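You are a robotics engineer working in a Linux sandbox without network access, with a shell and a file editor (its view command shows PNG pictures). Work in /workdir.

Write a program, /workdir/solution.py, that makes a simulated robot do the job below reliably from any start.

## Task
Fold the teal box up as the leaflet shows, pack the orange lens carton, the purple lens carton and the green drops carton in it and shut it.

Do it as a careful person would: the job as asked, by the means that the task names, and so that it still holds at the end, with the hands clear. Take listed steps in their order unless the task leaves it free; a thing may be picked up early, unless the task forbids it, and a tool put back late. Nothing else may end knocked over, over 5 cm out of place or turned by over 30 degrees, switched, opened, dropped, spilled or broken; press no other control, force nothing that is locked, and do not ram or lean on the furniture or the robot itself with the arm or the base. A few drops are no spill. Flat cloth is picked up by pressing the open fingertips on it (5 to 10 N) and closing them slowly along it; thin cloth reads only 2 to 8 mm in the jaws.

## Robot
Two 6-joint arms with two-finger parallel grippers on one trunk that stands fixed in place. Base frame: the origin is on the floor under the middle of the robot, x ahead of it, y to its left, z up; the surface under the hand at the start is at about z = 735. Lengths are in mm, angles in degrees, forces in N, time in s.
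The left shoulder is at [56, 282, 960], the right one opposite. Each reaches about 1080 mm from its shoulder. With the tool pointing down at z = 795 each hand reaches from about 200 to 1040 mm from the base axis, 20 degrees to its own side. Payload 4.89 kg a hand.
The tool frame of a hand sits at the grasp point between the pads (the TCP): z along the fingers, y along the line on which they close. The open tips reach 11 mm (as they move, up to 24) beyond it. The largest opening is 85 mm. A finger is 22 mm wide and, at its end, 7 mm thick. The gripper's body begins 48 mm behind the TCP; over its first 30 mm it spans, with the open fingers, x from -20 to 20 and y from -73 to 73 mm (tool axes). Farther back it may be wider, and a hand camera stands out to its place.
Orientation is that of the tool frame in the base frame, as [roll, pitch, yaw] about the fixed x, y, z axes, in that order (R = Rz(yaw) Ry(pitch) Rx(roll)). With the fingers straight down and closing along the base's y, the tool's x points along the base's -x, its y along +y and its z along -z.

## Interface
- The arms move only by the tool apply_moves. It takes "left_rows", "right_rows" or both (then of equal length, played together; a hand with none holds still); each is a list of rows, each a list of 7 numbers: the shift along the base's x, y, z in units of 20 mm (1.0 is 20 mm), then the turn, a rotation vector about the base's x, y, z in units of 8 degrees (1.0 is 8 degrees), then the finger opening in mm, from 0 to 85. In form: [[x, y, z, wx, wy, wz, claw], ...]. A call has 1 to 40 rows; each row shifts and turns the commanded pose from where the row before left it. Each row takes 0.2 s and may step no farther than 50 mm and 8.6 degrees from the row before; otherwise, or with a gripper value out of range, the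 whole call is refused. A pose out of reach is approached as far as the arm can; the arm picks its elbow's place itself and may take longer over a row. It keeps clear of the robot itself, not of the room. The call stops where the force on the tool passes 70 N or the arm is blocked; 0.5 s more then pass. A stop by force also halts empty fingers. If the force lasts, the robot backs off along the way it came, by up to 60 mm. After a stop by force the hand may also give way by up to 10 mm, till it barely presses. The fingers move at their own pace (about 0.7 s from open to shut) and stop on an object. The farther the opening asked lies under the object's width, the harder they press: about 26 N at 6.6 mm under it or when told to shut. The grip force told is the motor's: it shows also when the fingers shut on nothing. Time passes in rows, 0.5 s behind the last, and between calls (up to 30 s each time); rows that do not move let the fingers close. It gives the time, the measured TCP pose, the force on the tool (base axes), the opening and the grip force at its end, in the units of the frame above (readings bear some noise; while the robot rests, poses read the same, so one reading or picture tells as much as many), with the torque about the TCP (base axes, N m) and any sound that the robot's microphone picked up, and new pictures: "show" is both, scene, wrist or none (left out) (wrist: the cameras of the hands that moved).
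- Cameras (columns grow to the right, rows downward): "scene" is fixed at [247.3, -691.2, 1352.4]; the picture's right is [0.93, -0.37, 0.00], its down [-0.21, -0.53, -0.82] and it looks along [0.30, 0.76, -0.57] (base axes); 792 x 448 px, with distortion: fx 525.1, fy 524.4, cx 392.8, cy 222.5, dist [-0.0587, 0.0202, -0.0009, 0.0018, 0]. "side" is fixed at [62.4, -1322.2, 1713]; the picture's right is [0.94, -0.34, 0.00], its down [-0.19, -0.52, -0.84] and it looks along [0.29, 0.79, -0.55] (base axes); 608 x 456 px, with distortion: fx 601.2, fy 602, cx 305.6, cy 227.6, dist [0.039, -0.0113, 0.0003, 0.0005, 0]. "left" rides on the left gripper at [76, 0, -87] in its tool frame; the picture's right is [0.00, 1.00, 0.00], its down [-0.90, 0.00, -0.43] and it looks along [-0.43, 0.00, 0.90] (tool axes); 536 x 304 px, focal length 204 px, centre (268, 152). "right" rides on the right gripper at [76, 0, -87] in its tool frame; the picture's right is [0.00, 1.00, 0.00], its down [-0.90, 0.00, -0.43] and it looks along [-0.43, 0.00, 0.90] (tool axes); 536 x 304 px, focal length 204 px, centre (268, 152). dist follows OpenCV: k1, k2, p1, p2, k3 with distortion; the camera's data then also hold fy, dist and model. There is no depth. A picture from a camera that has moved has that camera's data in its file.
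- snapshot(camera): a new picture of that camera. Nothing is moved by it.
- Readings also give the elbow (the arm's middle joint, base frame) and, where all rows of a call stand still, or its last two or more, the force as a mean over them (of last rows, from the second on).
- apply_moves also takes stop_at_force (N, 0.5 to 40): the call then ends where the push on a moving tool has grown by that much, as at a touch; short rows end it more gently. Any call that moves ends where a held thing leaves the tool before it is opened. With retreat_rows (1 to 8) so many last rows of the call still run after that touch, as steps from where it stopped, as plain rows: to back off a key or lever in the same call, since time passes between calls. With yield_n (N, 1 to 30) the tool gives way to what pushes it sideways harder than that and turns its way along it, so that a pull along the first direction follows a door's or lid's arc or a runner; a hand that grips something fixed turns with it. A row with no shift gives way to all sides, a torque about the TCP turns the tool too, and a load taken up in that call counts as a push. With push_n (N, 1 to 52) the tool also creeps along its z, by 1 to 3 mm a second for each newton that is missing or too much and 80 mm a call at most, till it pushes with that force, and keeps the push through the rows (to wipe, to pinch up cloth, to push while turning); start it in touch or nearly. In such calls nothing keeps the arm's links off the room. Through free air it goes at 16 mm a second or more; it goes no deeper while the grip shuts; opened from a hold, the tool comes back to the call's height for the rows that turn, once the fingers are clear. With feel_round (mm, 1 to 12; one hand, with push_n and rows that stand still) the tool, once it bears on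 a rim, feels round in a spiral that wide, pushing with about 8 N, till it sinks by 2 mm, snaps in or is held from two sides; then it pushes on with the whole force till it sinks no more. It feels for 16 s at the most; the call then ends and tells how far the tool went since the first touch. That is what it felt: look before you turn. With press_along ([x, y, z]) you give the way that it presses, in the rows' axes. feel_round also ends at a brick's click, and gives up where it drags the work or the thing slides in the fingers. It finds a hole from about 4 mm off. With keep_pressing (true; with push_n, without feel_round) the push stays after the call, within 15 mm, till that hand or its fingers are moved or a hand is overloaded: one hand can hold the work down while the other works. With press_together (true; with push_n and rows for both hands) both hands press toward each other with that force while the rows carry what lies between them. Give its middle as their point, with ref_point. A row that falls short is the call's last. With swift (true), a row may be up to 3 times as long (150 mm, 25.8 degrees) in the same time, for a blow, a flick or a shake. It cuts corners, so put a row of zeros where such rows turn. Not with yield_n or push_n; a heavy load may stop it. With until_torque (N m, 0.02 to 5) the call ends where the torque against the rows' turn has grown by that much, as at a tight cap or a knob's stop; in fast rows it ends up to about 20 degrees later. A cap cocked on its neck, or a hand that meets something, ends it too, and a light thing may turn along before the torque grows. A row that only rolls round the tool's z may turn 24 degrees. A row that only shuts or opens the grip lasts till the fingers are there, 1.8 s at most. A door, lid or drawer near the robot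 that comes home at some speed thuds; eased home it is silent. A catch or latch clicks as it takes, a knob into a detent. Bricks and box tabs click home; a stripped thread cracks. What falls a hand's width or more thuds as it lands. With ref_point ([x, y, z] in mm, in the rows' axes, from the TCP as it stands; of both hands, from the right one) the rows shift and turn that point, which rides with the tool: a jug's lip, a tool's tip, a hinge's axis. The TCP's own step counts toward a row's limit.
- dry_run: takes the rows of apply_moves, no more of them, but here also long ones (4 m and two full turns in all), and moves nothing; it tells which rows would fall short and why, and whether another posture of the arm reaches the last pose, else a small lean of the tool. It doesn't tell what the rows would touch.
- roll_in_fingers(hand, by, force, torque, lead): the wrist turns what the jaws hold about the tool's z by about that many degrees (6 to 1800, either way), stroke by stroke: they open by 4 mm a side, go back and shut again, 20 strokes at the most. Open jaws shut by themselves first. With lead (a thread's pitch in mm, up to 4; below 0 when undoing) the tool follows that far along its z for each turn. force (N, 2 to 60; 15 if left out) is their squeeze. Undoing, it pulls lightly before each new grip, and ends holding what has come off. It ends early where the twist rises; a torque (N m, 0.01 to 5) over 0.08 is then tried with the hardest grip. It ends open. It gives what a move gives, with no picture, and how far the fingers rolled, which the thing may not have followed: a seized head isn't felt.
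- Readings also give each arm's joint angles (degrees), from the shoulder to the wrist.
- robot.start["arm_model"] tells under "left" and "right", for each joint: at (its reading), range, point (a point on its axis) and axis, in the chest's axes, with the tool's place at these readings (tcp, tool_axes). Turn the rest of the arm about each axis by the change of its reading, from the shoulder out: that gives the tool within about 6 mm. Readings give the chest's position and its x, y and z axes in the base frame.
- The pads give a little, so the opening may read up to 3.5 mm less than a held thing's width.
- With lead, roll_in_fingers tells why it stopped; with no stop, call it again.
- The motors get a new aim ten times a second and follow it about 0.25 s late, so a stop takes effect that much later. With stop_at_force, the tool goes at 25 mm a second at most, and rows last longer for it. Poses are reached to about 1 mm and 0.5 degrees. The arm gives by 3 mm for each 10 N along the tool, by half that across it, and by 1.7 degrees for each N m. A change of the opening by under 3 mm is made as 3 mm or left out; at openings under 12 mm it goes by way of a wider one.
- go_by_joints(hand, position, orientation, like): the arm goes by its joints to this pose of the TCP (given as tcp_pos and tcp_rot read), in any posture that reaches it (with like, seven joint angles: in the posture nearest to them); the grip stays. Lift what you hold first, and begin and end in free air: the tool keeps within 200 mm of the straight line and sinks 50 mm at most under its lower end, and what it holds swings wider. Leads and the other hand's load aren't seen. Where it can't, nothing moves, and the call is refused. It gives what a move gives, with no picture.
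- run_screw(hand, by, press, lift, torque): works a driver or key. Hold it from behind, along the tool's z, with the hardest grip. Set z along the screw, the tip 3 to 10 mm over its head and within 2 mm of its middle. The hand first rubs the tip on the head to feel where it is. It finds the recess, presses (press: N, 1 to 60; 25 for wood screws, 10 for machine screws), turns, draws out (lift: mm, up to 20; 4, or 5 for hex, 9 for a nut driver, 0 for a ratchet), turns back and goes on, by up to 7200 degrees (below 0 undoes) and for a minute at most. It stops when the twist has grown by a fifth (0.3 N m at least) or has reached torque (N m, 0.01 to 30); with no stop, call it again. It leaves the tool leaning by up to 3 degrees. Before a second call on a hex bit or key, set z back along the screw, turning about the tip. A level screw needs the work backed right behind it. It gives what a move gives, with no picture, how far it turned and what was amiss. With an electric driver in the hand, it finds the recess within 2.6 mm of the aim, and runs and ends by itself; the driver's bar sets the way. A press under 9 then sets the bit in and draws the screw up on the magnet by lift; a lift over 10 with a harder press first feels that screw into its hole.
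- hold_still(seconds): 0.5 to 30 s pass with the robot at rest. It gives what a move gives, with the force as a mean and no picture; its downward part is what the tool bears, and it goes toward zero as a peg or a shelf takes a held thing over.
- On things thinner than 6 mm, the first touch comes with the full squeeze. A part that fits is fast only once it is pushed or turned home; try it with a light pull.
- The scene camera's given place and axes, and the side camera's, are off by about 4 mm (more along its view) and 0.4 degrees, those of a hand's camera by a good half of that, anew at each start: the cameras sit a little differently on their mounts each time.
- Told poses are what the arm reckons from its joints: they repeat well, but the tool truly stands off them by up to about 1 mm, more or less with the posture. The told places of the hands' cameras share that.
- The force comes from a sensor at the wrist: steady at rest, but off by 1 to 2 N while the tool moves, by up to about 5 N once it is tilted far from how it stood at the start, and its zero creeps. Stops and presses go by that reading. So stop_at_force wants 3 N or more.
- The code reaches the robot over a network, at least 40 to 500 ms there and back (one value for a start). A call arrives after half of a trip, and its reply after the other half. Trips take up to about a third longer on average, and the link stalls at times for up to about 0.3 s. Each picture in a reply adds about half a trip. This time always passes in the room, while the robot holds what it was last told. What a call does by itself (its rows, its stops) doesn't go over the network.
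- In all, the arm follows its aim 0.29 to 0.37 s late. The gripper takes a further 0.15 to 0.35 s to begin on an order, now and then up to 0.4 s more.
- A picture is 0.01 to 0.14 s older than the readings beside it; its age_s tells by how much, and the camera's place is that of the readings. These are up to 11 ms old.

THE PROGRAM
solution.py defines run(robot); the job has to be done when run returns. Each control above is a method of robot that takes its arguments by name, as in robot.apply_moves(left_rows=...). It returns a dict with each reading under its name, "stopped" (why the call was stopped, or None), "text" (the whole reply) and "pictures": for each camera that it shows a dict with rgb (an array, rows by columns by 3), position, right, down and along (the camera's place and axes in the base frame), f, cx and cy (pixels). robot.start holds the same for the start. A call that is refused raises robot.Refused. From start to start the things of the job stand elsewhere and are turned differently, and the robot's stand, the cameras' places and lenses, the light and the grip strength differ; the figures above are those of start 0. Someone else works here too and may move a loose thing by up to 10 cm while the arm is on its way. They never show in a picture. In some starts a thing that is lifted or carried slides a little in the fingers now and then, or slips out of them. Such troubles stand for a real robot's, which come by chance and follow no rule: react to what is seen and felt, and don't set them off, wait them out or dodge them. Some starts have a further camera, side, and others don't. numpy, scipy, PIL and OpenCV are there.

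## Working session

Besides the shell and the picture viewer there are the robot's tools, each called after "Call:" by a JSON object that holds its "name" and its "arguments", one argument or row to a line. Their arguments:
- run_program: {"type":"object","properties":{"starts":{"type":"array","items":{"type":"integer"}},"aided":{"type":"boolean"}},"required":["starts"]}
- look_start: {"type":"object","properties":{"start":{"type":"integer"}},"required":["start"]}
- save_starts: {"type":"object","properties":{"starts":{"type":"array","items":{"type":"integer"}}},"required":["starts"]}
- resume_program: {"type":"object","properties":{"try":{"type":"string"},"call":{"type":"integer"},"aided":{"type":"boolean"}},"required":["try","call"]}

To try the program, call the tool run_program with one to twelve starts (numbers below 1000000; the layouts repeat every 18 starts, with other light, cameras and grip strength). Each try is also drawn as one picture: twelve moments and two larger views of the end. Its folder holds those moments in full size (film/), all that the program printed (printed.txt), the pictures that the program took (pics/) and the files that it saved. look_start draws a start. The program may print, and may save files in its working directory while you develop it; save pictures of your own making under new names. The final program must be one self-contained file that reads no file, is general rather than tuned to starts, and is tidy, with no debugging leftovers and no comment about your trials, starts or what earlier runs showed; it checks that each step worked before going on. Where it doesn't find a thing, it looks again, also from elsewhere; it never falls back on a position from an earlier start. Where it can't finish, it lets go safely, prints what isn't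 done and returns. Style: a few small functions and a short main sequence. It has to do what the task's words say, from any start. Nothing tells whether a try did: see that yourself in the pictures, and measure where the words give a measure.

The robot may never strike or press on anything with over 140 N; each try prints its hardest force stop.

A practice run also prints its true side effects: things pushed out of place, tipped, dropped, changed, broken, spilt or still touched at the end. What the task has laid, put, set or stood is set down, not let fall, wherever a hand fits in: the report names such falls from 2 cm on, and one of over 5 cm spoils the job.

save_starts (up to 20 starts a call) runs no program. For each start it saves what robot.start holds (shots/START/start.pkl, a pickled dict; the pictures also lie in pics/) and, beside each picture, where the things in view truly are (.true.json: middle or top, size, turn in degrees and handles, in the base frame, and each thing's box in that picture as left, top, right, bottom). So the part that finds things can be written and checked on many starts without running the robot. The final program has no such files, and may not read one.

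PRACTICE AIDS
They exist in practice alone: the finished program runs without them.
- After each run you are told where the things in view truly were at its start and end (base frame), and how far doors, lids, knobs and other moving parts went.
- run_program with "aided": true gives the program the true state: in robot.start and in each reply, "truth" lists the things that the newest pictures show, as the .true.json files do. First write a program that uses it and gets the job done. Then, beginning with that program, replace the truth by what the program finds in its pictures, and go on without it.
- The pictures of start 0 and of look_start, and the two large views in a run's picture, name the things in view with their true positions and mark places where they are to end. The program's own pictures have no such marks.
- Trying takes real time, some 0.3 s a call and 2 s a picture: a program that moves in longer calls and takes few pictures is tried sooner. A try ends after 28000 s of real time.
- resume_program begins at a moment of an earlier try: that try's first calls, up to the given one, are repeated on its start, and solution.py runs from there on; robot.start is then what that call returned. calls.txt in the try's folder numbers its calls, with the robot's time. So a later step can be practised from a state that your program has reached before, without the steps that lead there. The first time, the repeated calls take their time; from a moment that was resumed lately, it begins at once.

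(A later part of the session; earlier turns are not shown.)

```bash
cd /workdir; ls; ls runs | tail -20; wc -l src/*.py solution.py
```

```text
__pycache__
brief.sh
build.py
dev.py
dev2.py
dev3.py
ed.py
harness.py
last.sh
mock.py
mont.py
pics
pk.sh
rb.sh
runs
shots
solution.py
src
start0
tl.py
tl.sh
v
050_start51
050_start52
050_start53
051_start37
052_start37
053_start37
054_start37
055_start37
056_start54
056_start55
056_start56
056_start57
056_start58
056_start59
056_start66
056_start67
056_start68
056_start69
056_start70
056_start71
   187 src/a_model.py
   224 src/b_vision.py
    74 src/c_place.py
   144 src/d_rig.py
   288 src/e_find.py
   332 src/f_fold.py
  1249 solution.py
  2498 total
```

```bash
cd /workdir; cat src/d_rig.py
```

```text
# ---------------------------------------------------------------- moving

class Hand:
    """One arm: where it was last sent, what it reads and what it sees."""

    def __init__(self, rig, name):
        self.rig, self.name, self.mount, self.pressing = rig, name, np.zeros(6), False
        self.aim = Pose(None, None, min(85, round(float(self.read("opening")))))
        self.sync()

    def read(self, key):
        return np.array(self.rig.reply[f"{self.name}_{key}"], float)

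    def sync(self):
        """Take the measured pose as the one that the next rows start from."""
        axes = Rotation.from_euler("xyz", self.read("tcp_rot"), degrees=True).as_matrix()
        self.aim = Pose(self.read("tcp_pos"), axes, self.aim.opening)

    def shifted(self, shift, opening=None):
        return Pose(self.aim.place + shift, self.aim.axes, self.aim.opening if opening is None else opening)

    def rows(self, path):
        rows = []
        for pose in path:
            spin = Rotation.from_matrix(pose.axes @ self.aim.axes.T).as_rotvec(degrees=True)
            rows.append([*(pose.place - self.aim.place) / 20, *spin / 8, pose.opening])
            self.aim = pose
        return np.array(rows).tolist()

    def move(self, poses, **options):
        return self.rig.move({self: poses}, **options)

    def touch(self, pose, force, step):
        """Move toward a pose until something is felt. Returns how far short of it that was."""
        self.move([pose], step=step, stop_at_force=force)
        return np.linalg.norm(self.read("tcp_pos") - pose.place)

    def grip(self, opening):
        self.move([self.shifted(0, opening)] * 4)
        return float(self.read("opening"))

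    def press(self, force, along=-Z, seconds=1.2):
        """Press on, and keep pressing until this hand is moved again."""
        self.move([self.aim] * round(5 * seconds), push_n=force, press_along=along.tolist(), keep_pressing=True)
        self.pressing = True

    def lift_off(self):
        if self.pressing:
            self.pressing = False
            self.move([self.shifted(30 * Z)] * 2, step=15)
            self.sync()

    def travel(self, pose, clearance=45):
        """Go to a pose through free air, over the box, with the camera passing on the robot's side."""
        self.lift_off()
        self.sync()
        stops = [pose]
        if self.aim.axes[:, 0] @ pose.axes[:, 0] < 0.1:
            stops.insert(0, Pose((self.aim.place + pose.place) / 2, tool(-Z, -U), pose.opening))
        path = [self.rig.above(stop, clearance + 20) for stop in [self.aim, *spaced(self.aim, stops, 40)]]
        try:
            self.move(path + [pose] * 3, step=48)
        except OutOfReach:
            self.move([pose] * 3)
        self.sync()

    def rest(self):
        self.travel(tips(BASE, at(440, 1.25 * ARM_BASE[self.name][1], 260), tool(-Z, -U), 85))

    def look(self, pose=None):
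        if pose is not None:
            with suppress(OutOfReach):
                self.travel(pose)
        return View(self.rig.robot.snapshot(camera=self.name)["pictures"][self.name], self.mount)


class Rig:
    """The robot's two hands, and what is known of the box, the cartons and the table."""

    def __init__(self, robot):
        self.robot, self.reply = robot, robot.start
        self.hands = {name: Hand(self, name) for name in ARM_BASE}
        self.box = self.workplace = self.room = self.front = self.back = self.near = None
        self.angles = {}
        self.cartons = dict.fromkeys(CARTONS)    # their poses, until all are packed
        self.astray = set()                      # cartons that have fallen or can't be gripped as they lie

    def tips(self, *arguments):
        return tips(self.box, *arguments)

    def rims(self, spacing):
        """Points along all edges of the box."""
        return np.concatenate([rim(corners, spacing)[0] for corners in outlines(self.angles, self.box).values()])

    def above(self, pose, clearance):
        """The pose, raised if need be over what stands on the table round it."""
        height = TABLE + 60
        if self.box is not None:
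            points = self.rims(20)
            distance = np.linalg.norm(points[:, :2] - pose.place[:2], axis=1)
            height = max(TABLE + 20, (points[:, 2] - 1.5 * np.maximum(0, distance - 80)).max())
        return pose._replace(place=np.r_[pose.place[:2], max(pose.place[2], height + clearance)])

    def wait(self, seconds):
        self.reply = self.robot.hold_still(seconds=seconds)

    def move(self, poses, step=40, **options):
        """Send hands through their lists of poses. Returns False if a touch ended the move."""
        paths = {hand: spaced(hand.aim, wanted, step) for hand, wanted in poses.items()}
        count = max(map(len, paths.values()))
        paths = {hand: path + path[-1:] * (count - len(path)) for hand, path in paths.items()}
        for first in range(0, count, 40):
            rows = {f"{hand.name}_rows": hand.rows(path[first:first + 40]) for hand, path in paths.items()}
            self.reply = self.robot.apply_moves(**rows, **options)
            why = self.reply["stopped"]
            if not why and "out of reach" not in self.reply["text"]:
                continue
            for hand in paths:
                hand.sync()
            if not why:
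                raise OutOfReach("it is out of reach")
            if "held thing left" in why:
                done = min(count - 1, first + int(re.search(r"row (\d+)", why).group(1)))
                return self.move({hand: path[done:] for hand, path in paths.items()}, step, **options)
            if "as much as was asked" in why:
                return False
            raise Failed(why)
        return True

    def withdraw(self):
        """Let go of whatever is held or pressed, and take both hands away."""
        for hand in sorted(self.hands.values(), key=lambda hand: hand.pressing):
            with suppress(Failed):
                hand.lift_off()
                hand.sync()
                if hand.read("opening") > 15 and hand.read("grasp_force") > 10:
                    hand.touch(hand.shifted((TABLE + 20 - hand.aim.place[2]) * Z), 4, 10)
                if hand.aim.place[2] < TABLE + 200:
                    hand.grip(min(85, round(float(hand.read("opening"))) + 6))
                    hand.move([hand.shifted(-60 * hand.aim.axes[:, 2])], step=15)
            with suppress(Failed):
                hand.rest()
```

```bash
cd /workdir; cat src/a_model.py src/c_place.py
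```

```text
"""Fold the teal mailer box, pack the three cartons in it and shut it.

Box frame: the origin lies on the table under the middle of the box's floor, v points to the lid
and u across. The "front" hand works on the side of the front wall, the "back" hand on the side
of the lid. Folded card springs back, so each panel is folded well past its place and held there,
while the other hand pins the box to the table.
"""
import re
from collections import namedtuple
from contextlib import suppress
from itertools import dropwhile, product

import cv2
import numpy as np
from scipy.ndimage import binary_closing, binary_fill_holes
from scipy.optimize import least_squares, minimize
from scipy.spatial.transform import Rotation

TABLE = 735.0
U, V, Z = np.eye(3)
BASE = np.zeros(3)                       # the base frame, at the table's height, as a thing's pose
ARM_BASE = {"left": np.array([60.0, 420.0]), "right": np.array([60.0, -420.0])}
CAMERA = np.array([76.0, 0.0, -87.0])    # a hand's camera in its tool frame
HALF = 1.3                               # half the card's thickness
WALL = 53.5                              # a wall's height from hinge to hinge
GRIP_HEIGHT = 4                          # the fingertips over a gripped carton's underside
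TEAL = 175                               # hues are in degrees
MARGIN = 30                              # pixels added round a picture
CELL = 5                                 # the grid on which the table is mapped
CELLS = np.mgrid[150:1150:CELL, -750:800:CELL, TABLE:TABLE + 1][..., 0].transpose(1, 2, 0)
Pose = namedtuple("Pose", "place axes opening")
# A carton is set down at its "entry" (u, v, turn), where the hand fits in, then slid to u = "slot".
# Its corners have to stay above "least" (u, v), clear of the lid's tabs and of the cartons to come.
Carton = namedtuple("Carton", "name hue chroma size entry slot least")
CARTONS = [Carton("green drops carton", 130, 0.075, (84, 36, 18), (0, 53, 0), 0, (-72, 29)),
           Carton("orange lens carton", 24, 0.35, (92, 44, 19), (12, -16, 90), 42, (13, -72)),
           Carton("purple lens carton", 268, 0.1, (92, 44, 19), (-17, -16, 90), -17, (-72, -72))]


class Failed(Exception):
    """A step that could not be done."""


class OutOfReach(Failed):
    """An arm fell short of where it was sent."""


# ---------------------------------------------------------------- geometry

def cos(degrees):
    return np.cos(np.radians(degrees))


def sin(degrees):
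    return np.sin(np.radians(degrees))


def at(u, v, z=0.0):
    return np.array([u, v, z], float)


def turn(axis, degrees):
    return cv2.Rodrigues(np.radians(degrees) * np.asarray(axis, float))[0]


def wrap(degrees, period=360):
    return (degrees + period / 2) % period - period / 2


def placed(points, pose):
    """Points of a thing in the base frame; its pose is x, y and turn."""
    return points @ turn(Z, pose[2]).T + [pose[0], pose[1], TABLE]


def relative(pose, frame):
    """A thing's pose in the frame of another."""
    return np.r_[(at(*pose[:2]) - at(*frame[:2])) @ turn(Z, frame[2])[:, :2], wrap(pose[2] - frame[2])]


def close_to(pose, other, distance, degrees):
    offset = relative(pose, other)
    return np.hypot(*offset[:2]) < distance and abs(offset[2]) < degrees


def tool(fingers, camera):
    """Tool axes with the fingers along one direction and the camera toward another."""
    x = camera - fingers * (camera @ fingers)
    x = x / np.linalg.norm(x)
    return np.c_[x, np.cross(fingers, x), fingers]


def lean(side, degrees, camera):
    """Tool axes with the fingers down and the hand leaning toward a side."""
    return tool(-sin(degrees) * side - cos(degrees) * Z, camera)


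def finger_length(opening):
    return 24 - 57.15 + np.sqrt(57.15 ** 2 - (opening / 2 - 5.6) ** 2)


def tips(frame, point, axes, opening=0, side=0 * U):
    """The pose that brings the fingertips' middle, or the pad on one side, to a point of a thing."""
    offset = at(0, np.sign(axes[:, 1] @ side) * opening / 2, finger_length(opening))
    return Pose(placed(point - axes @ offset, frame), turn(Z, frame[2]) @ axes, opening)


def eye(frame, point, camera, tilt=0):
    """The pose that brings the hand's camera to a point, on that side of the hand."""
    axes = lean(-camera, tilt, camera)
    return Pose(placed(point - axes @ CAMERA, frame), turn(Z, frame[2]) @ axes, 85)


def spaced(start, poses, step):
    """A path through these poses, one pose for each row of a move."""
    path = []
    for pose in poses:
        shift, spin = pose.place - start.place, Rotation.from_matrix(pose.axes @ start.axes.T).as_rotvec(degrees=True)
        count = int(np.ceil(max(np.linalg.norm(shift) / step, np.linalg.norm(spin) / 8, 1)))
        path += [Pose(start.place + shift * k / count, turn(spin, k / count) @ start.axes, pose.opening)
                 for k in range(1, count + 1)]
        start = pose
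    return path


def block(carton, margin=0):
    """A carton's corners in its own frame, the lower four first."""
    corners = np.array([(x, y, z) for z in (0, 2) for x, y in ((-1, -1), (1, -1), (1, 1), (-1, 1))])
    return corners * (np.array(carton.size) / 2 + [margin, margin, 0])


def make_panels():
    """The blank as it lies flat. Each panel: parent, a point of its hinge, way out, outline."""
    def strip(*corners):
        return list(corners) + [(-u, v) for u, v in corners[::-1]]

    panels = {"floor": (None, (0, 0), U, strip((76.5, -82), (76.5, 81))),
              "front": ("floor", (0, -82), -V, strip((77, -82), (77, -135.5))),
              "top": ("front", (0, -135.5), -V, strip((73.5, -135.5), (73.5, -142))),
              "inner": ("top", (0, -142), -V, strip((73.5, -142), (70.5, -192.3), (59, -192.3), (59, -195.3),
                                                    (25, -195.3), (25, -192.3))),
              "back": ("floor", (0, 81), V, strip((77, 81), (77, 134.5))),
              "lid": ("back", (0, 134.5), V, strip((72.3, 134.5), (72.3, 288))),
              "flap": ("lid", (0, 288), V, strip((67, 288), (55, 332)))}
    side = [(76.5, -79.3), (129, -79.3), (129, 79.3), (76.5, 79.3)]
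    ear = [(79.5, 79.3), (127, 79.3), (127, 118), (117.5, 138), (79.5, 138)]
    wing = [(72.3, 141), (84, 146), (104, 166), (116.5, 190), (116.5, 263), (72.3, 280)]
    for s in (1, -1):
        panels["side", s] = ("floor", (76.5 * s, 0), s * U, [(s * u, v) for u, v in side])
        panels["wing", s] = ("lid", (72.3 * s, 0), s * U, [(s * u, v) for u, v in wing])
        for e in (1, -1):
            panels["ear", s, e] = (("side", s), (0, 79.3 * e), e * V, [(s * u, e * v) for u, v in ear])
    return {name: (parent, at(*hinge, HALF), out, np.array([at(*p, HALF) for p in outline]))
            for name, (parent, hinge, out, outline) in panels.items()}


PANELS = make_panels()
SPRUNG = {"front": 52, "top": 35, "inner": 70}    # the front wall, rolled over and let go
LOCKED = dict.fromkeys([*SPRUNG, ("side", 1), ("side", -1)], 90)


def folded(angles):
    """Each panel's turn and shift from flat, for these hinge angles."""
    moves = {None: (np.eye(3), np.zeros(3))}
    for name, (parent, hinge, out, _) in PANELS.items():
        fold = turn(np.cross(out, Z), angles.get(name, 0))
        rotation, shift = moves[parent]
        moves[name] = (rotation @ fold, rotation @ (hinge - fold @ hinge) + shift)
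    return moves


def outlines(angles, pose):
    """Each panel's corners in the base frame."""
    moves = folded(angles)
    return {name: placed(PANELS[name][3] @ moves[name][0].T + moves[name][1], pose) for name in PANELS}


def rim(corners, spacing):
    """Points along a closed outline, clear of its corners, with the outline's direction at each."""
    points, directions = [], []
    for a, b in zip(corners, np.roll(corners, -1, 0)):
        length = np.linalg.norm(b - a)
        for t in np.arange(4, length - 3, spacing):
            points.append(a + (b - a) * t / length)
            directions.append((b - a) / length)
    return np.array(points), np.array(directions)




# ---------------------------------------------------------------- making room

def room_map(views, things):
    """For each cell of the table, the distance to anything but these things: a rim, a wall, the leaflet."""
    plain = np.zeros(CELLS.shape[:2], bool)
    cluttered = plain.copy()
    for view in views:
        fingers = view.dark.astype(np.uint8)
        fingers[:int(view.centre[1]) + 20] = 0
        hidden = cv2.dilate(fingers, np.ones((23, 23), np.uint8)) > 0
        own = cv2.dilate(view.cover(things), np.ones((17, 17), np.uint8)) > 0
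        shade = np.log(cv2.GaussianBlur(view.rgb, (0, 0), 1.0) + 0.1)
        contrast = cv2.morphologyEx(shade, cv2.MORPH_GRADIENT, np.ones((5, 5), np.uint8)).max(2)
        pixels = view.project(CELLS)
        plain |= sample(~hidden, pixels) > 0.9
        cluttered |= sample(((contrast > 0.2) | view.dark | view.teal) & ~own & ~hidden, pixels) > 0.3
    free = np.pad(plain & ~cluttered, 1).astype(np.uint8)
    _, labels, stats, _ = cv2.connectedComponentsWithStats(cv2.morphologyEx(free, cv2.MORPH_OPEN, np.ones((25, 25))))
    table = labels == 1 + stats[1:, cv2.CC_STAT_AREA].argmax()
    return CELL * cv2.distanceTransform(table.astype(np.uint8), cv2.DIST_L2, 5)[1:-1, 1:-1]


def room_at(room, points):
    return sample(room, (points[..., 1::-1] - CELLS[0, 0, 1::-1]) / CELL)


def strain(name, points):
    """By how much these points lie outside the comfortable reach of an arm."""
    distance = np.linalg.norm(points[..., :2] - ARM_BASE[name], axis=-1)
    across = -np.sign(ARM_BASE[name][1]) * points[..., 1]
    return np.maximum(0, np.maximum(330 - distance, distance - 850)) + 2 * np.maximum(0, across - 200)


def roles(yaw):
    """The names of the front hand and the back hand."""
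    return ("right", "left") if cos(yaw) > 0 else ("left", "right")


def choose_workplace(room, box):
    """Where to fold: square to the robot, with room all round and within reach of both arms."""
    yaw = 0 if cos(box[2]) > 0 else 180
    front, back = roles(yaw)
    places = np.mgrid[350:850:10, -200:300:10, TABLE:TABLE + 1].reshape(3, -1).T[:, None]
    ahead = turn(Z, yaw) @ V
    needed = np.array([u * U + v * ahead for u in range(-150, 201, 25) for v in range(-240, 381, 20)])
    cost = np.maximum(0, 30 - room_at(room, places + needed)).reshape(len(places), 15, -1).max(2).sum(1)
    for name, works in ((front, [(-120, 0), (120, 0), (0, -230), (0, 215)]),
                        (back, [(-110, 230), (110, 230), (0, 340)])):
        cost += 2 * strain(name, places + [u * U + v * ahead for u, v in works]).sum(1)
    cost += 0.05 * np.linalg.norm(places[:, 0, :2] - (at(480, 0) - 30 * ahead)[:2], axis=1)
    return np.array([*places[cost.argmin(), 0, :2], yaw])


def trail(start, end):
    """The table's cells that the flat box covers on its way between two poses, or that the hands need there."""
    mask = np.zeros(CELLS.shape[:2], np.uint8)
    shapes = [placed(np.array([at(-165, -250), at(165, -250), at(165, 385), at(-165, 385)]), end)]
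    for share in np.linspace(0, 1, 12):
        shapes += outlines({}, start + share * np.r_[end[:2] - start[:2], wrap(end[2] - start[2])]).values()
    for corners in shapes:
        cv2.fillPoly(mask, [np.rint((corners[:, 1::-1] - CELLS[0, 0, 1::-1]) / CELL).astype(np.int32)], 1)
    return CELL * cv2.distanceTransform(1 - mask, cv2.DIST_L2, 5)


def choose_parking(room, clear, name, carton, others, workplace):
    """A free place for a carton, off the box's trail and within reach of that arm."""
    cost = 3 * np.maximum(0, 90 - room) + np.maximum(0, 110 - clear) + 5 * np.maximum(0, 60 - clear)
    cost = cost + 3 * strain(name, CELLS) + 0.15 * np.linalg.norm(CELLS[..., :2] - carton[:2], axis=-1)
    cost += 0.1 * np.linalg.norm(CELLS[..., :2] - workplace[:2], axis=-1)
    for other in others:
        cost += 5 * np.maximum(0, 120 - np.linalg.norm(CELLS[..., :2] - other[:2], axis=-1))
    return np.r_[CELLS.reshape(-1, 3)[cost.argmin(), :2], 90]
```

```bash
cd /workdir; cat src/e_find.py
```

```text
# ---------------------------------------------------------------- finding and arranging things

def survey(rig):
    """Look the table over from high up with both hands, for the box and the cartons."""
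    views = []
    for hand in rig.hands.values():
        hand.lift_off()
    rig.move({hand: [hand.shifted(max(0, TABLE + 365 - hand.aim.place[2]) * Z)] for hand in rig.hands.values()})
    for x, y, tilt in ((380, 0.6, 10), (600, 0.6, 0), (480, 1.0, 10), (700, 0.4, 10)):
        rig.move({hand: [eye(BASE, at(x, y * ARM_BASE[name][1], 450), -U, tilt)] * 3
                  for name, hand in rig.hands.items()})
        views += [hand.look() for hand in rig.hands.values()]
        if len(views) > 2 and recognise(rig, views):
            return views
    raise Failed("the box and the cartons were not all found")


def recognise(rig, views):
    """Update the poses of the box and the cartons from these views. Returns whether all were found."""
    box, quality = None, 0
    if rig.box is not None:
        box, _, _, quality = fit_box(views, rig.angles, rig.box)
    if quality < 0.6:
        box, quality = max((box, quality), search_box(views, rig.angles), key=lambda found: found[1])
    if quality < 0.35:
        return False
    rig.box = box
    for carton, last in rig.cartons.items():
        pose, match = best_sighting(views, carton)
        if match > (0.35 if carton in rig.astray else 0.65):
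            rig.cartons[carton] = pose
        elif last is None or carton in rig.astray or not in_tray(rig, last):
            return False
    return True


def in_tray(rig, pose):
    return bool((abs(relative(pose, rig.box)[:2]) < 77).all())


def locate(rig, hand, v, *hinges):
    """Look at the box from above one end and update its pose, and perhaps some hinges' angles."""
    view, angles = hand.look(eye(rig.box, at(0, v, 250), np.sign(v) * V)), {**dict.fromkeys(hinges, 0), **rig.angles}
    if hinges:
        shapes = [{**angles, hinges[0]: angle} for angle in range(0, 121, 10)]
        angles = max(shapes, key=lambda shape: coverage(view, shape, rig.box))
    box, angles, _, quality = fit_box([view], angles, rig.box, hinges)
    if quality < 0.5:
        raise Failed("the box was not where it had been seen")
    rig.box, rig.angles = box, angles


def tell_state(rig, hand, side, distance, states):
    """Look at the box from one side, and take the likeliest of these sets of hinge angles."""
    view = hand.look(eye(rig.box, distance * side + 250 * Z, side))
    fits = [fit_box([view], {**rig.angles, **state}, rig.box) for state in states]
    rig.box, rig.angles, _, _ = max(fits, key=lambda fit: coverage(view, fit[1], fit[0]) + 3000 * fit[3])


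def calibrate(rig, hand, other):
    """Find how a hand's camera truly sits, from three views of the flat box."""
    other.rest()
    views = [hand.look(eye(rig.box, point + 250 * Z, camera)) for point, camera in
             ((270 * V, V), (30 * V + 110 * rig.near, rig.near), (-180 * V, -V))]
    box, _, mount, quality = fit_box(views, rig.angles, rig.box, calibrate=True)
    if quality < 0.7:
        raise Failed("the box was not where it had been seen")
    rig.box, hand.mount = box, mount


def drag(rig):
    """Slide the flat box to the workplace, caged between two finger pads in opposite notches of its outline."""
    def pad(hand, pose, side, slack, z):
        point, out = (at(82.5, -147), at(0.71, -0.71)) if hand is rig.front else (at(-103, 149), at(-0.92, 0.38))
        point, out = point * [side, 1, 1], out * [side, 1, 1]
        camera = np.cross(out, Z) * np.sign(np.cross(out, Z) @ rig.near)
        return tips(pose, point + slack * out + z * Z, lean(out, 5, camera), 54, out)

    start, way = rig.box, np.r_[rig.workplace[:2] - rig.box[:2], wrap(rig.workplace[2] - rig.box[2])]
    hands, paths = (rig.front, rig.back), {}
    side = min((1, -1), key=lambda side: sum(strain(hand.name, pad(hand, pose, side, 0, 0).place)
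                                             for pose in (start, start + way) for hand in hands))
    shares = np.r_[0, 0, np.linspace(0, 1, 2 + int(np.linalg.norm(way * [1, 1, 3]) / 8)), 1, 1]
    for hand in hands:
        hand.rest()
    for hand in hands:
        hand.travel(pad(hand, start, side, 14, 7))
        z = max(hand.touch(pad(hand, start, side, 14, -5), 3, 1) - 5.5, -0.8)
        hand.move([pad(hand, start, side, 0, z)], step=4)
        paths[hand] = [pad(hand, start + share * way, side, 0, z) for share in shares]
    rig.move(paths, stop_at_force=30)
    rig.move({hand: [hand.shifted(z * Z, 66) for z in (0, 0, 0, 0, 40)] for hand in hands})
    rig.box = start + way


def by_reach(rig, *poses):
    """The two hands, the one that reaches these poses better first."""
    return sorted((rig.front, rig.back), key=lambda hand: strain(hand.name, np.array(poses)).sum())


def free_hand(rig, *poses):
    """The hand that reaches these poses best; the other one gets out of its way."""
    hand, idle = by_reach(rig, *poses)
    idle.rest()
    return hand


def parking(rig, hand, carton):
    """A free place for a carton, out of the box's way."""
    pose, others = rig.cartons[carton], [other for key, other in rig.cartons.items() if key != carton]
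    return choose_parking(rig.room, trail(rig.box, rig.workplace), hand.name, pose, others, rig.workplace)


def pick(rig, carton, goal):
    """Take a carton by its long sides with a hand that also reaches the goal, and return that hand."""
    for _ in range(5):
        if carton in rig.astray:
            retrieve(rig, carton)
        pose, width = rig.cartons[carton], carton.size[1]
        hand, axes = free_hand(rig, pose, goal), tool(-Z, -np.sign(cos(pose[2])) * U)
        seen, match = find_carton(hand.look(rig.above(tips(pose, at(0, 0, 110), axes, 85), 30)), carton)
        if match < 0.55:
            survey(rig)
            continue
        rig.cartons[carton] = seen = np.r_[seen[:2], pose[2] + wrap(seen[2] - pose[2], 180)]
        if not close_to(seen, pose, 25, 25):
            continue
        grip = tips(seen, at(0, 0, GRIP_HEIGHT), axes, width)._replace(opening=width + 18)
        if clearance(rig, carton, grip) < 0:
            rig.astray.add(carton)
            continue
        hand.move([grip._replace(place=grip.place + 30 * Z)] * 3)
        if hand.touch(grip, 5, 10) < 4:
            if abs(hand.grip(width - 4) - width) < 4 and hand.read("grasp_force") > 5:
                return hand
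            hand.grip(grip.opening)
    rig.astray.add(carton)
    raise Failed(f"the {carton.name} could not be gripped")


def carry(rig, hand, carton, goal, bottom=0.0):
    """Carry the held carton, low over whatever is on the way, and set it down."""
    width, top = carton.size[1], 75 if bottom else 35
    axes = tool(-Z, -np.sign(cos(goal[2] + 10 * np.sign(ARM_BASE[hand.name][1]))) * U)
    rig.astray.add(carton)
    rig.cartons[carton] = goal
    hand.travel(tips(goal, at(0, 0, top), axes, width - 4), clearance=18)
    held, match = find_carton(hand.look(), carton, top - GRIP_HEIGHT)
    if hand.read("grasp_force") > 5:
        slid = relative(held, goal)[0] if match > 0.55 and abs(relative(held, goal)[1]) < 8 else 0
        hand.move([tips(goal, at(-slid, 0, top), axes, width - 4)])
        if hand.touch(tips(goal, at(-slid, 0, bottom + GRIP_HEIGHT - 1), axes, width - 4), 4, 5) > 25 and bottom:
            carry(rig, hand, carton, parking(rig, hand, carton))
            raise Failed(f"the {carton.name} did not go in")
    if hand.read("grasp_force") < 5:
        raise Failed(f"the {carton.name} slipped")
    hand.grip(width + 5)
    hand.move([hand.shifted(70 * Z)], step=15)
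    rig.astray.remove(carton)


def clearance(rig, carton, grip):
    """By how much a hand that comes down to grip a carton misses the box and the other cartons."""
    others = [rim(placed(block(other)[4:], pose), 5)[0] for other, pose in rig.cartons.items() if other != carton]
    x, y, z = ((np.concatenate([rig.rims(5), *others]) - grip.place) @ grip.axes).T
    behind = finger_length(grip.opening) - z
    return np.max([abs(x) - np.interp(behind, (30, 46), (11, 20)), -10 * behind,
                   abs(y) - grip.opening / 2 - np.interp(behind, (30, 46), (8, 31))], 0).min()


def choose_grip(rig, carton, middle, axes):
    """The best grip from above on a carton that lies any way, and the carton's width in that grip."""
    options = []
    for k, shift in product((1, 2), range(-30, 31, 10)):
        across, width = axes[:, k], carton.size[k]
        point = middle + shift * axes[:, 0] - TABLE * Z
        if abs(across[2]) < 0.75 and (shift == 0 or abs(axes[2, 0]) < 0.8):
            camera = np.cross(across, Z)
            hold = tool(np.cross(across, camera) / np.linalg.norm(camera), -np.sign(camera[0]) * camera)
            depth = min(6, point[2] - 4 - abs(across[2]) * (width / 2 + 12))
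            grip = tips(BASE, point + depth * hold[:, 2], hold, width)._replace(opening=width + 10)
            cost = 20 * abs(across[2]) + 0.1 * abs(shift) - min(clearance(rig, carton, grip), 6)
            options.append((cost, grip, width))
    return min(options, key=lambda option: option[0])[1:]


def set_aside(rig, hand, carton, grip, width, on_end):
    """Grip a carton as it lies and lay it on a free place, leaning over if it stands on an edge or an end."""
    hand.travel(rig.above(grip._replace(place=grip.place - 60 * grip.axes[:, 2]), 30))
    hand.move([grip._replace(place=grip.place - 40 * grip.axes[:, 2])])
    hand.touch(grip, 5, 5)
    hand.grip(width - 6)
    if hand.read("grasp_force") < 5:
        hand.grip(grip.opening)
        return False
    standing, goal = on_end or hand.read("opening") < 27, parking(rig, hand, carton)
    out = np.sign(ARM_BASE[hand.name][1]) * U
    axes = lean(out, 45 * standing, -out if on_end else V)
    hand.move([hand.shifted(70 * Z)], step=15)
    hand.travel(tips(goal, at(0, 0, 70), axes, width - 6))
    hand.touch(tips(goal, at(0, 0, 14 if standing else 4), axes, width - 6), 12, 5)
    hand.grip(width + 12)
    hand.move([hand.shifted(-70 * hand.aim.axes[:, 2])], step=15)
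    rig.cartons[carton] = goal
    return True


def draw_away(rig, hand, middle):
    """Set shut fingertips on a carton beside the box and draw it into the open."""
    way = (middle - placed(0 * U, rig.box)) * [1, 1, 0]
    hand.travel(rig.above(tips(BASE, at(*middle[:2], 100), tool(-Z, -U)), 30))
    hand.touch(tips(BASE, at(*middle[:2], 8), tool(-Z, -U)), 4, 5)
    hand.move([hand.aim] * 4 + [hand.shifted(45 * way / np.linalg.norm(way))] * 3, step=2.5, push_n=6)


def push_inward(rig, hand, middle, across):
    """Straddle the wall that keeps the fingers from a carton in the box, and push the carton off it."""
    heading = turn(Z, rig.box[2])
    point, across = (middle - placed(0 * U, rig.box)) @ heading, across @ heading
    out = max((U, -U, V, -V), key=lambda way: (way @ point) * abs(way @ across))
    along = rig.near if out[1] else -V

    def pad(reach, z):
        return rig.tips(reach * out + np.clip(point @ along, -45, 45) * along + z * Z, tool(-Z, along), 52, -out)

    hand.travel(pad(69, 75))
    hand.move([pad(69, 49), pad(75.5, 49)], step=6)
    hand.touch(pad(75.5, 10), 4, 5)
    hand.touch(hand.shifted(heading @ (-30 * out + 2 * Z)), 8, 4)
    hand.move([hand.shifted(heading @ (4 * out + z * Z)) for z in (0, 70)], step=15)


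def retrieve(rig, carton):
    """Bring a carton that is astray to lie flat on a free part of the table."""
    for _ in range(6):
        pose = rig.cartons[carton]
        hand = free_hand(rig, pose)
        eyes = [eye(BASE, at(pose[0] + x, pose[1] + y, 220), -U, 15) for x, y in ((-25, -60), (20, 0), (-25, 60))]
        middle, axes = find_tilted([hand.look(rig.above(spot, 55)) for spot in eyes], carton, pose)
        rig.cartons[carton] = pose = np.r_[middle[:2], np.degrees(np.arctan2(axes[1, 0], axes[0, 0]))]
        gap = clearance(rig, carton, tips(pose, at(0, 0, GRIP_HEIGHT), tool(-Z, U), carton.size[1] + 18))
        if abs(axes[2, 2]) > 0.95 and middle[2] < TABLE + 18 and gap > 5 and not in_tray(rig, pose):
            rig.astray.remove(carton)
            return
        grip, width = choose_grip(rig, carton, middle, axes)
        if clearance(rig, carton, grip) < -8 or not set_aside(rig, hand, carton, grip, width, abs(axes[2, 0]) > 0.85):
            if in_tray(rig, pose):
                push_inward(rig, hand, middle, grip.axes[:, 1])
            else:
                draw_away(rig, hand, middle)
        rig.back.rest()
        locate(rig, rig.front, -130)
    rig.astray.remove(carton)
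    raise Failed(f"the {carton.name} could not be laid flat")


def arrange(rig):
    """Move the cartons out of the way and the box, while it is flat, to the workplace."""
    for _ in range(8):
        if any(angle > 20 for angle in rig.angles.values()):
            rig.workplace = rig.box
        clear = trail(rig.box, rig.workplace)
        blocking = [carton for carton, pose in rig.cartons.items()
                    if room_at(clear, placed(block(carton), pose)[None]).min() < 20]
        if not blocking and close_to(rig.box, rig.workplace, 15, 4):
            return
        for carton in blocking:
            goal = parking(rig, by_reach(rig, rig.cartons[carton])[0], carton)
            carry(rig, pick(rig, carton, goal), carton, goal)
        if not blocking:
            drag(rig)
        survey(rig)
    raise Failed("there is no room to fold the box")


def make_room(rig):
    """Find everything, choose where to fold and lay the box there."""
    views = survey(rig)
    things = [placed(block(carton, 12)[4:], pose) for carton, pose in rig.cartons.items()]
    rig.room = room_map(views, things + list(outlines(rig.angles, rig.box).values()))
    rig.workplace = choose_workplace(rig.room, rig.box)
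    rig.front, rig.back = (rig.hands[name] for name in roles(rig.workplace[2]))
    rig.near = -np.sign(cos(rig.workplace[2])) * U
    arrange(rig)
    calibrate(rig, rig.back, rig.front)
    calibrate(rig, rig.front, rig.back)
```

```bash
cd /workdir; cat src/f_fold.py
```

```text
# ---------------------------------------------------------------- folding

def pin(rig, hand, point, axes, force):
    """Set shut fingertips down on a point of the box and hold it down on the table."""
    hand.travel(rig.tips(at(*point[:2], 70), axes))
    if not 2 < hand.touch(rig.tips(point - 6 * Z, axes), 5, 10) < 14:
        raise Failed("the box was not felt where it had been seen")
    hand.press(force)


def secure(rig, holder, point, axes, force, v, *hinges):
    """Pin the box with one hand, then find it afresh with the other from over v."""
    if not close_to(rig.box, rig.workplace, 40, 10):
        arrange(rig)
    worker, expected = rig.back if holder is rig.front else rig.front, rig.box
    worker.travel(eye(rig.box, at(0, v, 250), np.sign(v) * V))
    pin(rig, holder, point, axes, force)
    locate(rig, worker, v, *hinges)
    if not close_to(rig.box, expected, 10, 4):
        raise Failed("the box has moved")


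def check(rig, hand, v, least, *hinges):
    locate(rig, hand, v, *hinges)
    angle = sum(rig.angles[hinge] for hinge in hinges)
    if angle < least:
        raise Failed(f"it sprang back to {angle:.0f} degrees")


def lift_edge(rig, hand, name, along, length, camera, beyond):
    """Push a pad against a panel's edge so that it grips, and raise the panel by it.

    The pad then goes on through further places, given as radius and angle about the hinge."""
    _, hinge, out, _ = PANELS[name]
    axes = lean(out, 5, camera)

    def pad(radius, angle, z):
        return rig.tips(hinge + along + radius * (cos(angle) * out + sin(angle) * Z) + (z - HALF) * Z, axes, 50, out)

    hand.travel(pad(length + 8, 0, 6))
    z = hand.touch(pad(length + 8, 0, -5), 3, 1) - 5.8
    hand.move([pad(length - 4, 0, z)], step=4)
    if rig.angles.get(name, 0) < 8:
        hand.move([pad(length - 4, angle, z) for angle in np.r_[0, 0, 0, 0:19:3.5]],
                  push_n=11, press_along=(turn(Z, rig.box[2]) @ -out).tolist())
        if np.linalg.norm(hand.read("tcp_pos") - hand.aim.place) > 8:
            raise Failed("the finger slipped over the edge")
    hand.move([pad(length - 5, angle, z) for angle in np.linspace(22, 82, 12)] + [pad(*to, z) for to in beyond], step=6)


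def fold_over(rig, hand, name, along, length, camera, top, force=None):
    """Lift a flat panel and hold it down far past upright, so that it springs back to its place."""
    _, hinge, out, _ = PANELS[name]
    radius, tilted, heading = length - 12, lean(camera, 20, camera), turn(Z, rig.box[2])

    def corner(angle):
        point = radius * (cos(angle) * out + sin(angle) * Z) + HALF * (sin(angle) * out - cos(angle) * Z)
        return rig.tips(hinge + along + point - 11 * tilted[:, 0] + 10 * camera, tilted, 14, out)

    lift_edge(rig, hand, name, along, length, camera, [(radius + 4, 91), (radius + 1, 97)])
    hand.move([corner(100)] * 4 + [corner(a) for a in np.linspace(100, top, 9)], step=8)
    if force:
        hand.press(force, heading @ (cos(top) * Z - sin(top) * out), 8)
        hand.pressing = False
        hand.sync()
    else:
        rig.wait(6)
    hand.move([corner(a) for a in np.linspace(top, 100, 5)], step=20)
    hand.move([hand.shifted(heading @ (12 * out + z * Z)) for z in (8, 70)], step=20)


def fold_side(rig, s):
    secure(rig, rig.back, at(-30 * s, 0, 2.6), lean(V, 40, rig.near), 40, -180)
    fold_over(rig, rig.front, ("side", s), -15 * V, 52.5, -V, 137, force=11)
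    check(rig, rig.front, -180, 80, ("side", s))


def swing_ear(rig, hand, s, e):
    """Grip an ear from above, swing it far into the box and back to square."""
    def grip(angle, opening, z=24, outward=0):
        way = at(-s * sin(angle), e * cos(angle))
        return rig.tips(at(s * (76.5 + outward), e * 79.3, z) + 44 * way, tool(-Z, -s * rig.near[0] * way), opening)

    for start in (0, 40, 80):
        hand.travel(grip(start, 36, 65, 4))
        if hand.touch(grip(start, 36, 24, 4), 5, 10) < 4:
            hand.move([grip(start, 0, 24, 2)] * 2 + [grip(start, 0)] * 3)
            if 1.5 < hand.read("opening") < 6:
                break
        hand.move([grip(start, 20, 24)] * 3 + [grip(start, 20, 70)])
    else:
        raise Failed("the ear was not found")
    hand.move([grip(a, 0) for a in np.linspace(start, 151, 22)])
    rig.wait(5)
    hand.move([grip(a, 0) for a in np.linspace(151, 90, 9)])
    held = hand.read("opening") > 1.5
    hand.move([grip(90, 20)] * 3 + [grip(90, 20, 80)])
    if not held:
        raise Failed("the ear slipped")
    rig.angles["ear", s, e] = 89


def fold_ears(rig, e):
    if e < 0:
        secure(rig, rig.back, at(0, 110, 2.6), lean(V, 40, rig.near), 20, -180)
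    else:
        secure(rig, rig.front, at(0, -73, 56), lean(-V, 30, rig.near), 25, 270)
    for s in (1, -1):
        if ("ear", s, e) not in rig.angles:
            swing_ear(rig, rig.front if e < 0 else rig.back, s, e)


def lift_front(rig):
    """Crease the front wall's inner half, so that a finger gets under it."""
    secure(rig, rig.back, at(0, 50, 2.6), lean(V, 45, rig.near), 38, -180)
    lift_edge(rig, rig.front, "inner", 3 * V, 53.3, rig.near, [(60, 78), (85, 50)])
    check(rig, rig.front, -210, 22, "inner", "front")


def roll_front(rig):
    """Raise the front wall, roll its inner half over the ears, and pinch the two together."""
    def pad(v, z, degrees=20, opening=49, side=V):
        return rig.tips(at(0, v, z) + 20 * rig.near, lean(-V, degrees, rig.near), opening, side)

    def tuck(angle):
        v, degrees = -75.5 + 38 * cos(angle) + HALF * sin(angle), 20 - angle / 3
        return pad(v, 56 - 38 * sin(angle) + HALF * cos(angle), degrees, (v + 83.8) / cos(degrees))

    hand = rig.front
    if rig.angles["front"] > 35:
        hand.travel(pad(-135, 35, 20, 85, -V))
        hand.move([pad(-83.5, 40, 20, opening, -V) for opening in range(85, 48, -3)], step=8)
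    else:
        hand.travel(pad(-210, 12, opening=20))
        hand.move([pad(-91 - 85 * cos(a), 85 * sin(a) - 2, opening=np.clip(a, 20, 49)) for a in (10, *range(10, 91, 5))]
                  + [pad(-82 + a / 14 + 38 * sin(a) - 10 * cos(a), 54.8 + 38 * cos(a) + 2 * sin(a))
                     for a in range(40, 81, 10)], step=7)
    hand.move([tuck(0)] * 4 + [tuck(a) for a in range(5, 61, 5)], step=4)
    hand.move([pad(-83.3, z, 0, 28, -V) for z in (20, 5, 7)], step=3)
    hand.move([pad(-83.3, 7.5, 0, opening, -V) for opening in np.repeat((22, 17, 13), 4)] + [pad(-78.7, 7.5, 0, 0)] * 4)
    return 7 < hand.read("opening") < 13


def lock_front(rig):
    """While one hand holds the front wall rolled over, the other presses its tabs into the floor."""
    holder, presser = rig.front, rig.back
    axes, top = lean(cos(25) * V - sin(25) * rig.near, 50, rig.near), at(0, -77, 56) - 50 * rig.near
    if not presser.pressing:
        secure(rig, presser, at(0, 50, 2.6), lean(V, 45, rig.near), 38, -210, "inner", "front")
    try:
        if roll_front(rig):
            presser.lift_off()
            presser.move([rig.tips(top + at(0, 100, 25), axes), rig.tips(top + 20 * Z, axes)], step=20)
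            presser.touch(rig.tips(top - 6 * Z, axes), 5, 10)
            presser.press(52)
    finally:
        holder.move([holder.shifted(0, 14)] * 8 + [holder.shifted(0, 24)] * 3 + [holder.shifted(70 * Z, 24)], step=20)
        presser.travel(rig.tips(at(0, 130, 130), axes))
        tell_state(rig, holder, -V, 180, (LOCKED, SPRUNG, {}))
    if rig.angles["top"] < 90:
        raise Failed("its tabs did not catch")


def seat_tabs(rig):
    rig.back.rest()
    locate(rig, rig.front, -180)
    pin(rig, rig.front, at(0, -76, 56), tool(-Z, rig.near), 45)
    rig.front.lift_off()


def fold_wing(rig, s):
    secure(rig, rig.front, at(-30 * s, 215, 2.6), lean(-V, 40, rig.near), 40, 350)
    fold_over(rig, rig.back, ("wing", s), 230 * V, 44.2, V, 163)
    check(rig, rig.back, 350, 87, ("wing", s))


def fold_flap(rig):
    """The flap is only half folded: its spring against the front wall is what keeps the lid shut."""
    secure(rig, rig.front, at(0, 180, 2.6), lean(-V, 40, rig.near), 40, 370)
    fold_over(rig, rig.back, "flap", 0 * U, 44, rig.near, 101)
    check(rig, rig.back, 370, 45, "flap")


def raise_back(rig):
    """Take the lid by a wing and raise the back wall with it."""
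    def grip(angle, opening, away=0):
        axes = turn(U, angle) @ lean(V, 50, -V)
        return rig.tips(at(72.3, 81, HALF) + turn(U, angle) @ at(0, 140, 20) - away * axes[:, 2], axes, opening)

    hand, start = rig.back, rig.angles.get("back", 0)
    secure(rig, rig.front, at(-10, -20, 2.6), lean(-V, 20, -V), 25, 350)
    hand.travel(grip(start, 36, 110))
    hand.move([grip(start, 36)], step=15)
    if not 1.5 < hand.grip(0) < 6:
        raise Failed("the wing was not found")
    hand.move([grip(a, 0) for a in np.linspace(start, 88, 21)])
    rig.wait(5)
    hand.move([grip(a, 0) for a in np.linspace(88, 40, 7)])
    hand.move([grip(40, 30)] * 3 + [grip(40, 30, 90)])
    rig.angles["back"] = 40
    hand.rest()
    check(rig, rig.front, -130, 28, "back")


# ---------------------------------------------------------------- packing and shutting

def still_to_pack(rig):
    """Look into the box. Returns the cartons from the first one on that doesn't lie flat in its place."""
    def packed(carton):
        pose, match = best_sighting(views, carton, 2 * HALF)
        if match < 0.45 or not in_tray(rig, pose):
            return False
        rig.cartons[carton] = pose
        corners = placed(block(carton), relative(pose, rig.box))[:, :2]
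        return (corners > carton.least).all() and (corners < (72, 82)).all()

    rig.back.rest()
    locate(rig, rig.front, -130)
    views = [rig.front.look(eye(rig.box, spot, -V, 12)) for spot in (at(-25, -40, 230), at(25, -10, 230))]
    return list(dropwhile(packed, CARTONS))


def put_in(rig, carton):
    u, v, yaw = carton.entry
    goal = np.r_[placed(at(u, v), rig.box)[:2], rig.box[2] + yaw]
    hand = pick(rig, carton, goal)
    carry(rig, hand, carton, goal, 2 * HALF)
    if carton.slot != u:
        start, end = (x - carton.size[1] / 2 - 11 for x in (u - 8, carton.slot))
        stops = (start, 10), (end, 10), (end - 4, 10), (end - 4, 70)
        hand.travel(rig.tips(at(start, v, 40), tool(-Z, -V)))
        hand.move([rig.tips(at(x, v, z), tool(-Z, -V)) for x, z in stops], step=6)


def pack(rig):
    """Put the cartons in one by one. One that has fallen or is out of its place is taken out first."""
    for _ in range(12):
        for carton in list(rig.astray):
            retrieve(rig, carton)
        waiting = still_to_pack(rig)
        if not waiting:
            rig.cartons.clear()
            return
        rig.astray.update([carton for carton in waiting if in_tray(rig, rig.cartons[carton])][-1:])
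        if not rig.astray:
            put_in(rig, waiting[0])
    raise Failed("they do not lie in their places")


def shut(rig):
    """Push the lid over from behind, tuck its flap in with the other hand and press it home."""
    front, back, slanted = rig.front, rig.back, lean(-V, 50, rig.near)

    def on_lid(wall, lid, degrees, radius, opening=0):
        along, outward = at(0, cos(wall + lid), sin(wall + lid)), at(0, sin(wall + lid), -cos(wall + lid))
        axes = lean(V, degrees, rig.near)
        across = axes[:, 1] * np.sign(axes[:, 1] @ V)
        point = at(0, 81 + WALL * cos(wall), HALF + WALL * sin(wall)) + radius * along
        return rig.tips(point + (HALF + 2 * abs(across @ outward)) * outward + 2 * across, axes, opening, -V)

    def lowered(gap):
        return on_lid(90, 90 - gap, 27 + 0.4 * gap, 72.5, 85)

    def on_flap(gap, flap, radius=30, clear=0):
        along, outward = at(0, -cos(flap - gap), -sin(flap - gap)), at(0, -sin(flap - gap), cos(flap - gap))
        point = at(0, 81 - 153.5 * cos(gap), 54.8 + 153.5 * sin(gap)) + radius * along
        return rig.tips(point + (HALF + clear + 4 * abs(slanted[:, 1] @ outward)) * outward, slanted)

    locate(rig, front, -130)
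    pin(rig, front, at(0, -73.5, 56), slanted, 25)
    back.travel(rig.tips(at(0, 320, 65), lean(V, 60, rig.near)))
    back.move([on_lid(wall, 0, 60, 130) for wall in (22, *range(24, 91, 6))], step=20)
    back.move([on_lid(90, 62 * t, 60 - 33 * t, 130 - 64 * t) for t in np.linspace(0, 1, 16)], step=20)
    back.move([on_lid(90, 62, 27, 66, opening) for opening in (*np.linspace(13, 85, 12), 85, 85)])
    back.move([on_lid(90, 62, 38, 66, 85), lowered(28)], step=4)
    front.lift_off()
    front.move([rig.tips(at(0, v, z), slanted) for v, z in ((-125, 72), (-125, 95))], step=15)
    back.move([lowered(gap) for gap in (26, 24, 22, 21)])
    front.move([on_flap(21, 59, 30, 10)] + [on_flap(21, flap) for flap in np.linspace(55, 115, 13)], step=10)
    gaps = np.linspace(20, 11, 7)
    rig.move({back: [lowered(gap) for gap in gaps], front: [on_flap(gap, 97 + gap * 0.85, 9 + gap) for gap in gaps]})
    front.move([front.shifted(turn(Z, rig.box[2]) @ at(0, -40, 15))], step=8)
    back.move([lowered(gap) for gap in np.linspace(10, -1, 8)])
    home = back.read("tcp_pos")[2] < back.aim.place[2] + 3.5
    back.move([back.shifted(z * Z) for z in (20, 100)], step=20)
    back.rest()
    tell_state(rig, front, rig.near, 150, [{"back": a, "lid": a, "flap": a} for a in (90, 86, 80, 70, 60, 52)])
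    if not home or rig.angles["lid"] < 90:
        raise Failed("it is still ajar")


def stand_clear(rig):
    for name, hand in rig.hands.items():
        hand.travel(tips(BASE, at(580, 0.7 * ARM_BASE[name][1], 320), tool(-Z, -U), 85))


# ---------------------------------------------------------------- the job

STEPS = [("make room for the box", make_room),
         ("fold up one side", fold_side, 1), ("fold up the other side", fold_side, -1),
         ("fold in the front ears", fold_ears, -1),
         ("lift the front wall", lift_front), ("roll the front wall over and lock it", lock_front),
         ("press the tabs right home", seat_tabs),
         ("fold in the back ears", fold_ears, 1),
         ("fold one wing of the lid", fold_wing, 1), ("fold the other wing of the lid", fold_wing, -1),
         ("fold the lid's flap", fold_flap), ("raise the back wall", raise_back),
         ("pack the cartons", pack), ("shut the lid", shut), ("take the hands away", stand_clear)]


def attempt(rig, what, step, *arguments):
    """Do a step; if it goes wrong, let go, look at everything afresh and try again."""
    for number in range(5):
        try:
            if number:
                survey(rig)
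            step(rig, *arguments)
            return True
        except (Failed, rig.robot.Refused) as trouble:
            print(f"Could not {what}: {trouble}")
            rig.withdraw()
    return False


def run(robot):
    rig = Rig(robot)
    for number, step in enumerate(STEPS):
        if not attempt(rig, *step):
            print("Not done:", ", ".join(what for what, *_ in STEPS[number:]))
            return
    print("The box is folded, packed and shut.")
```

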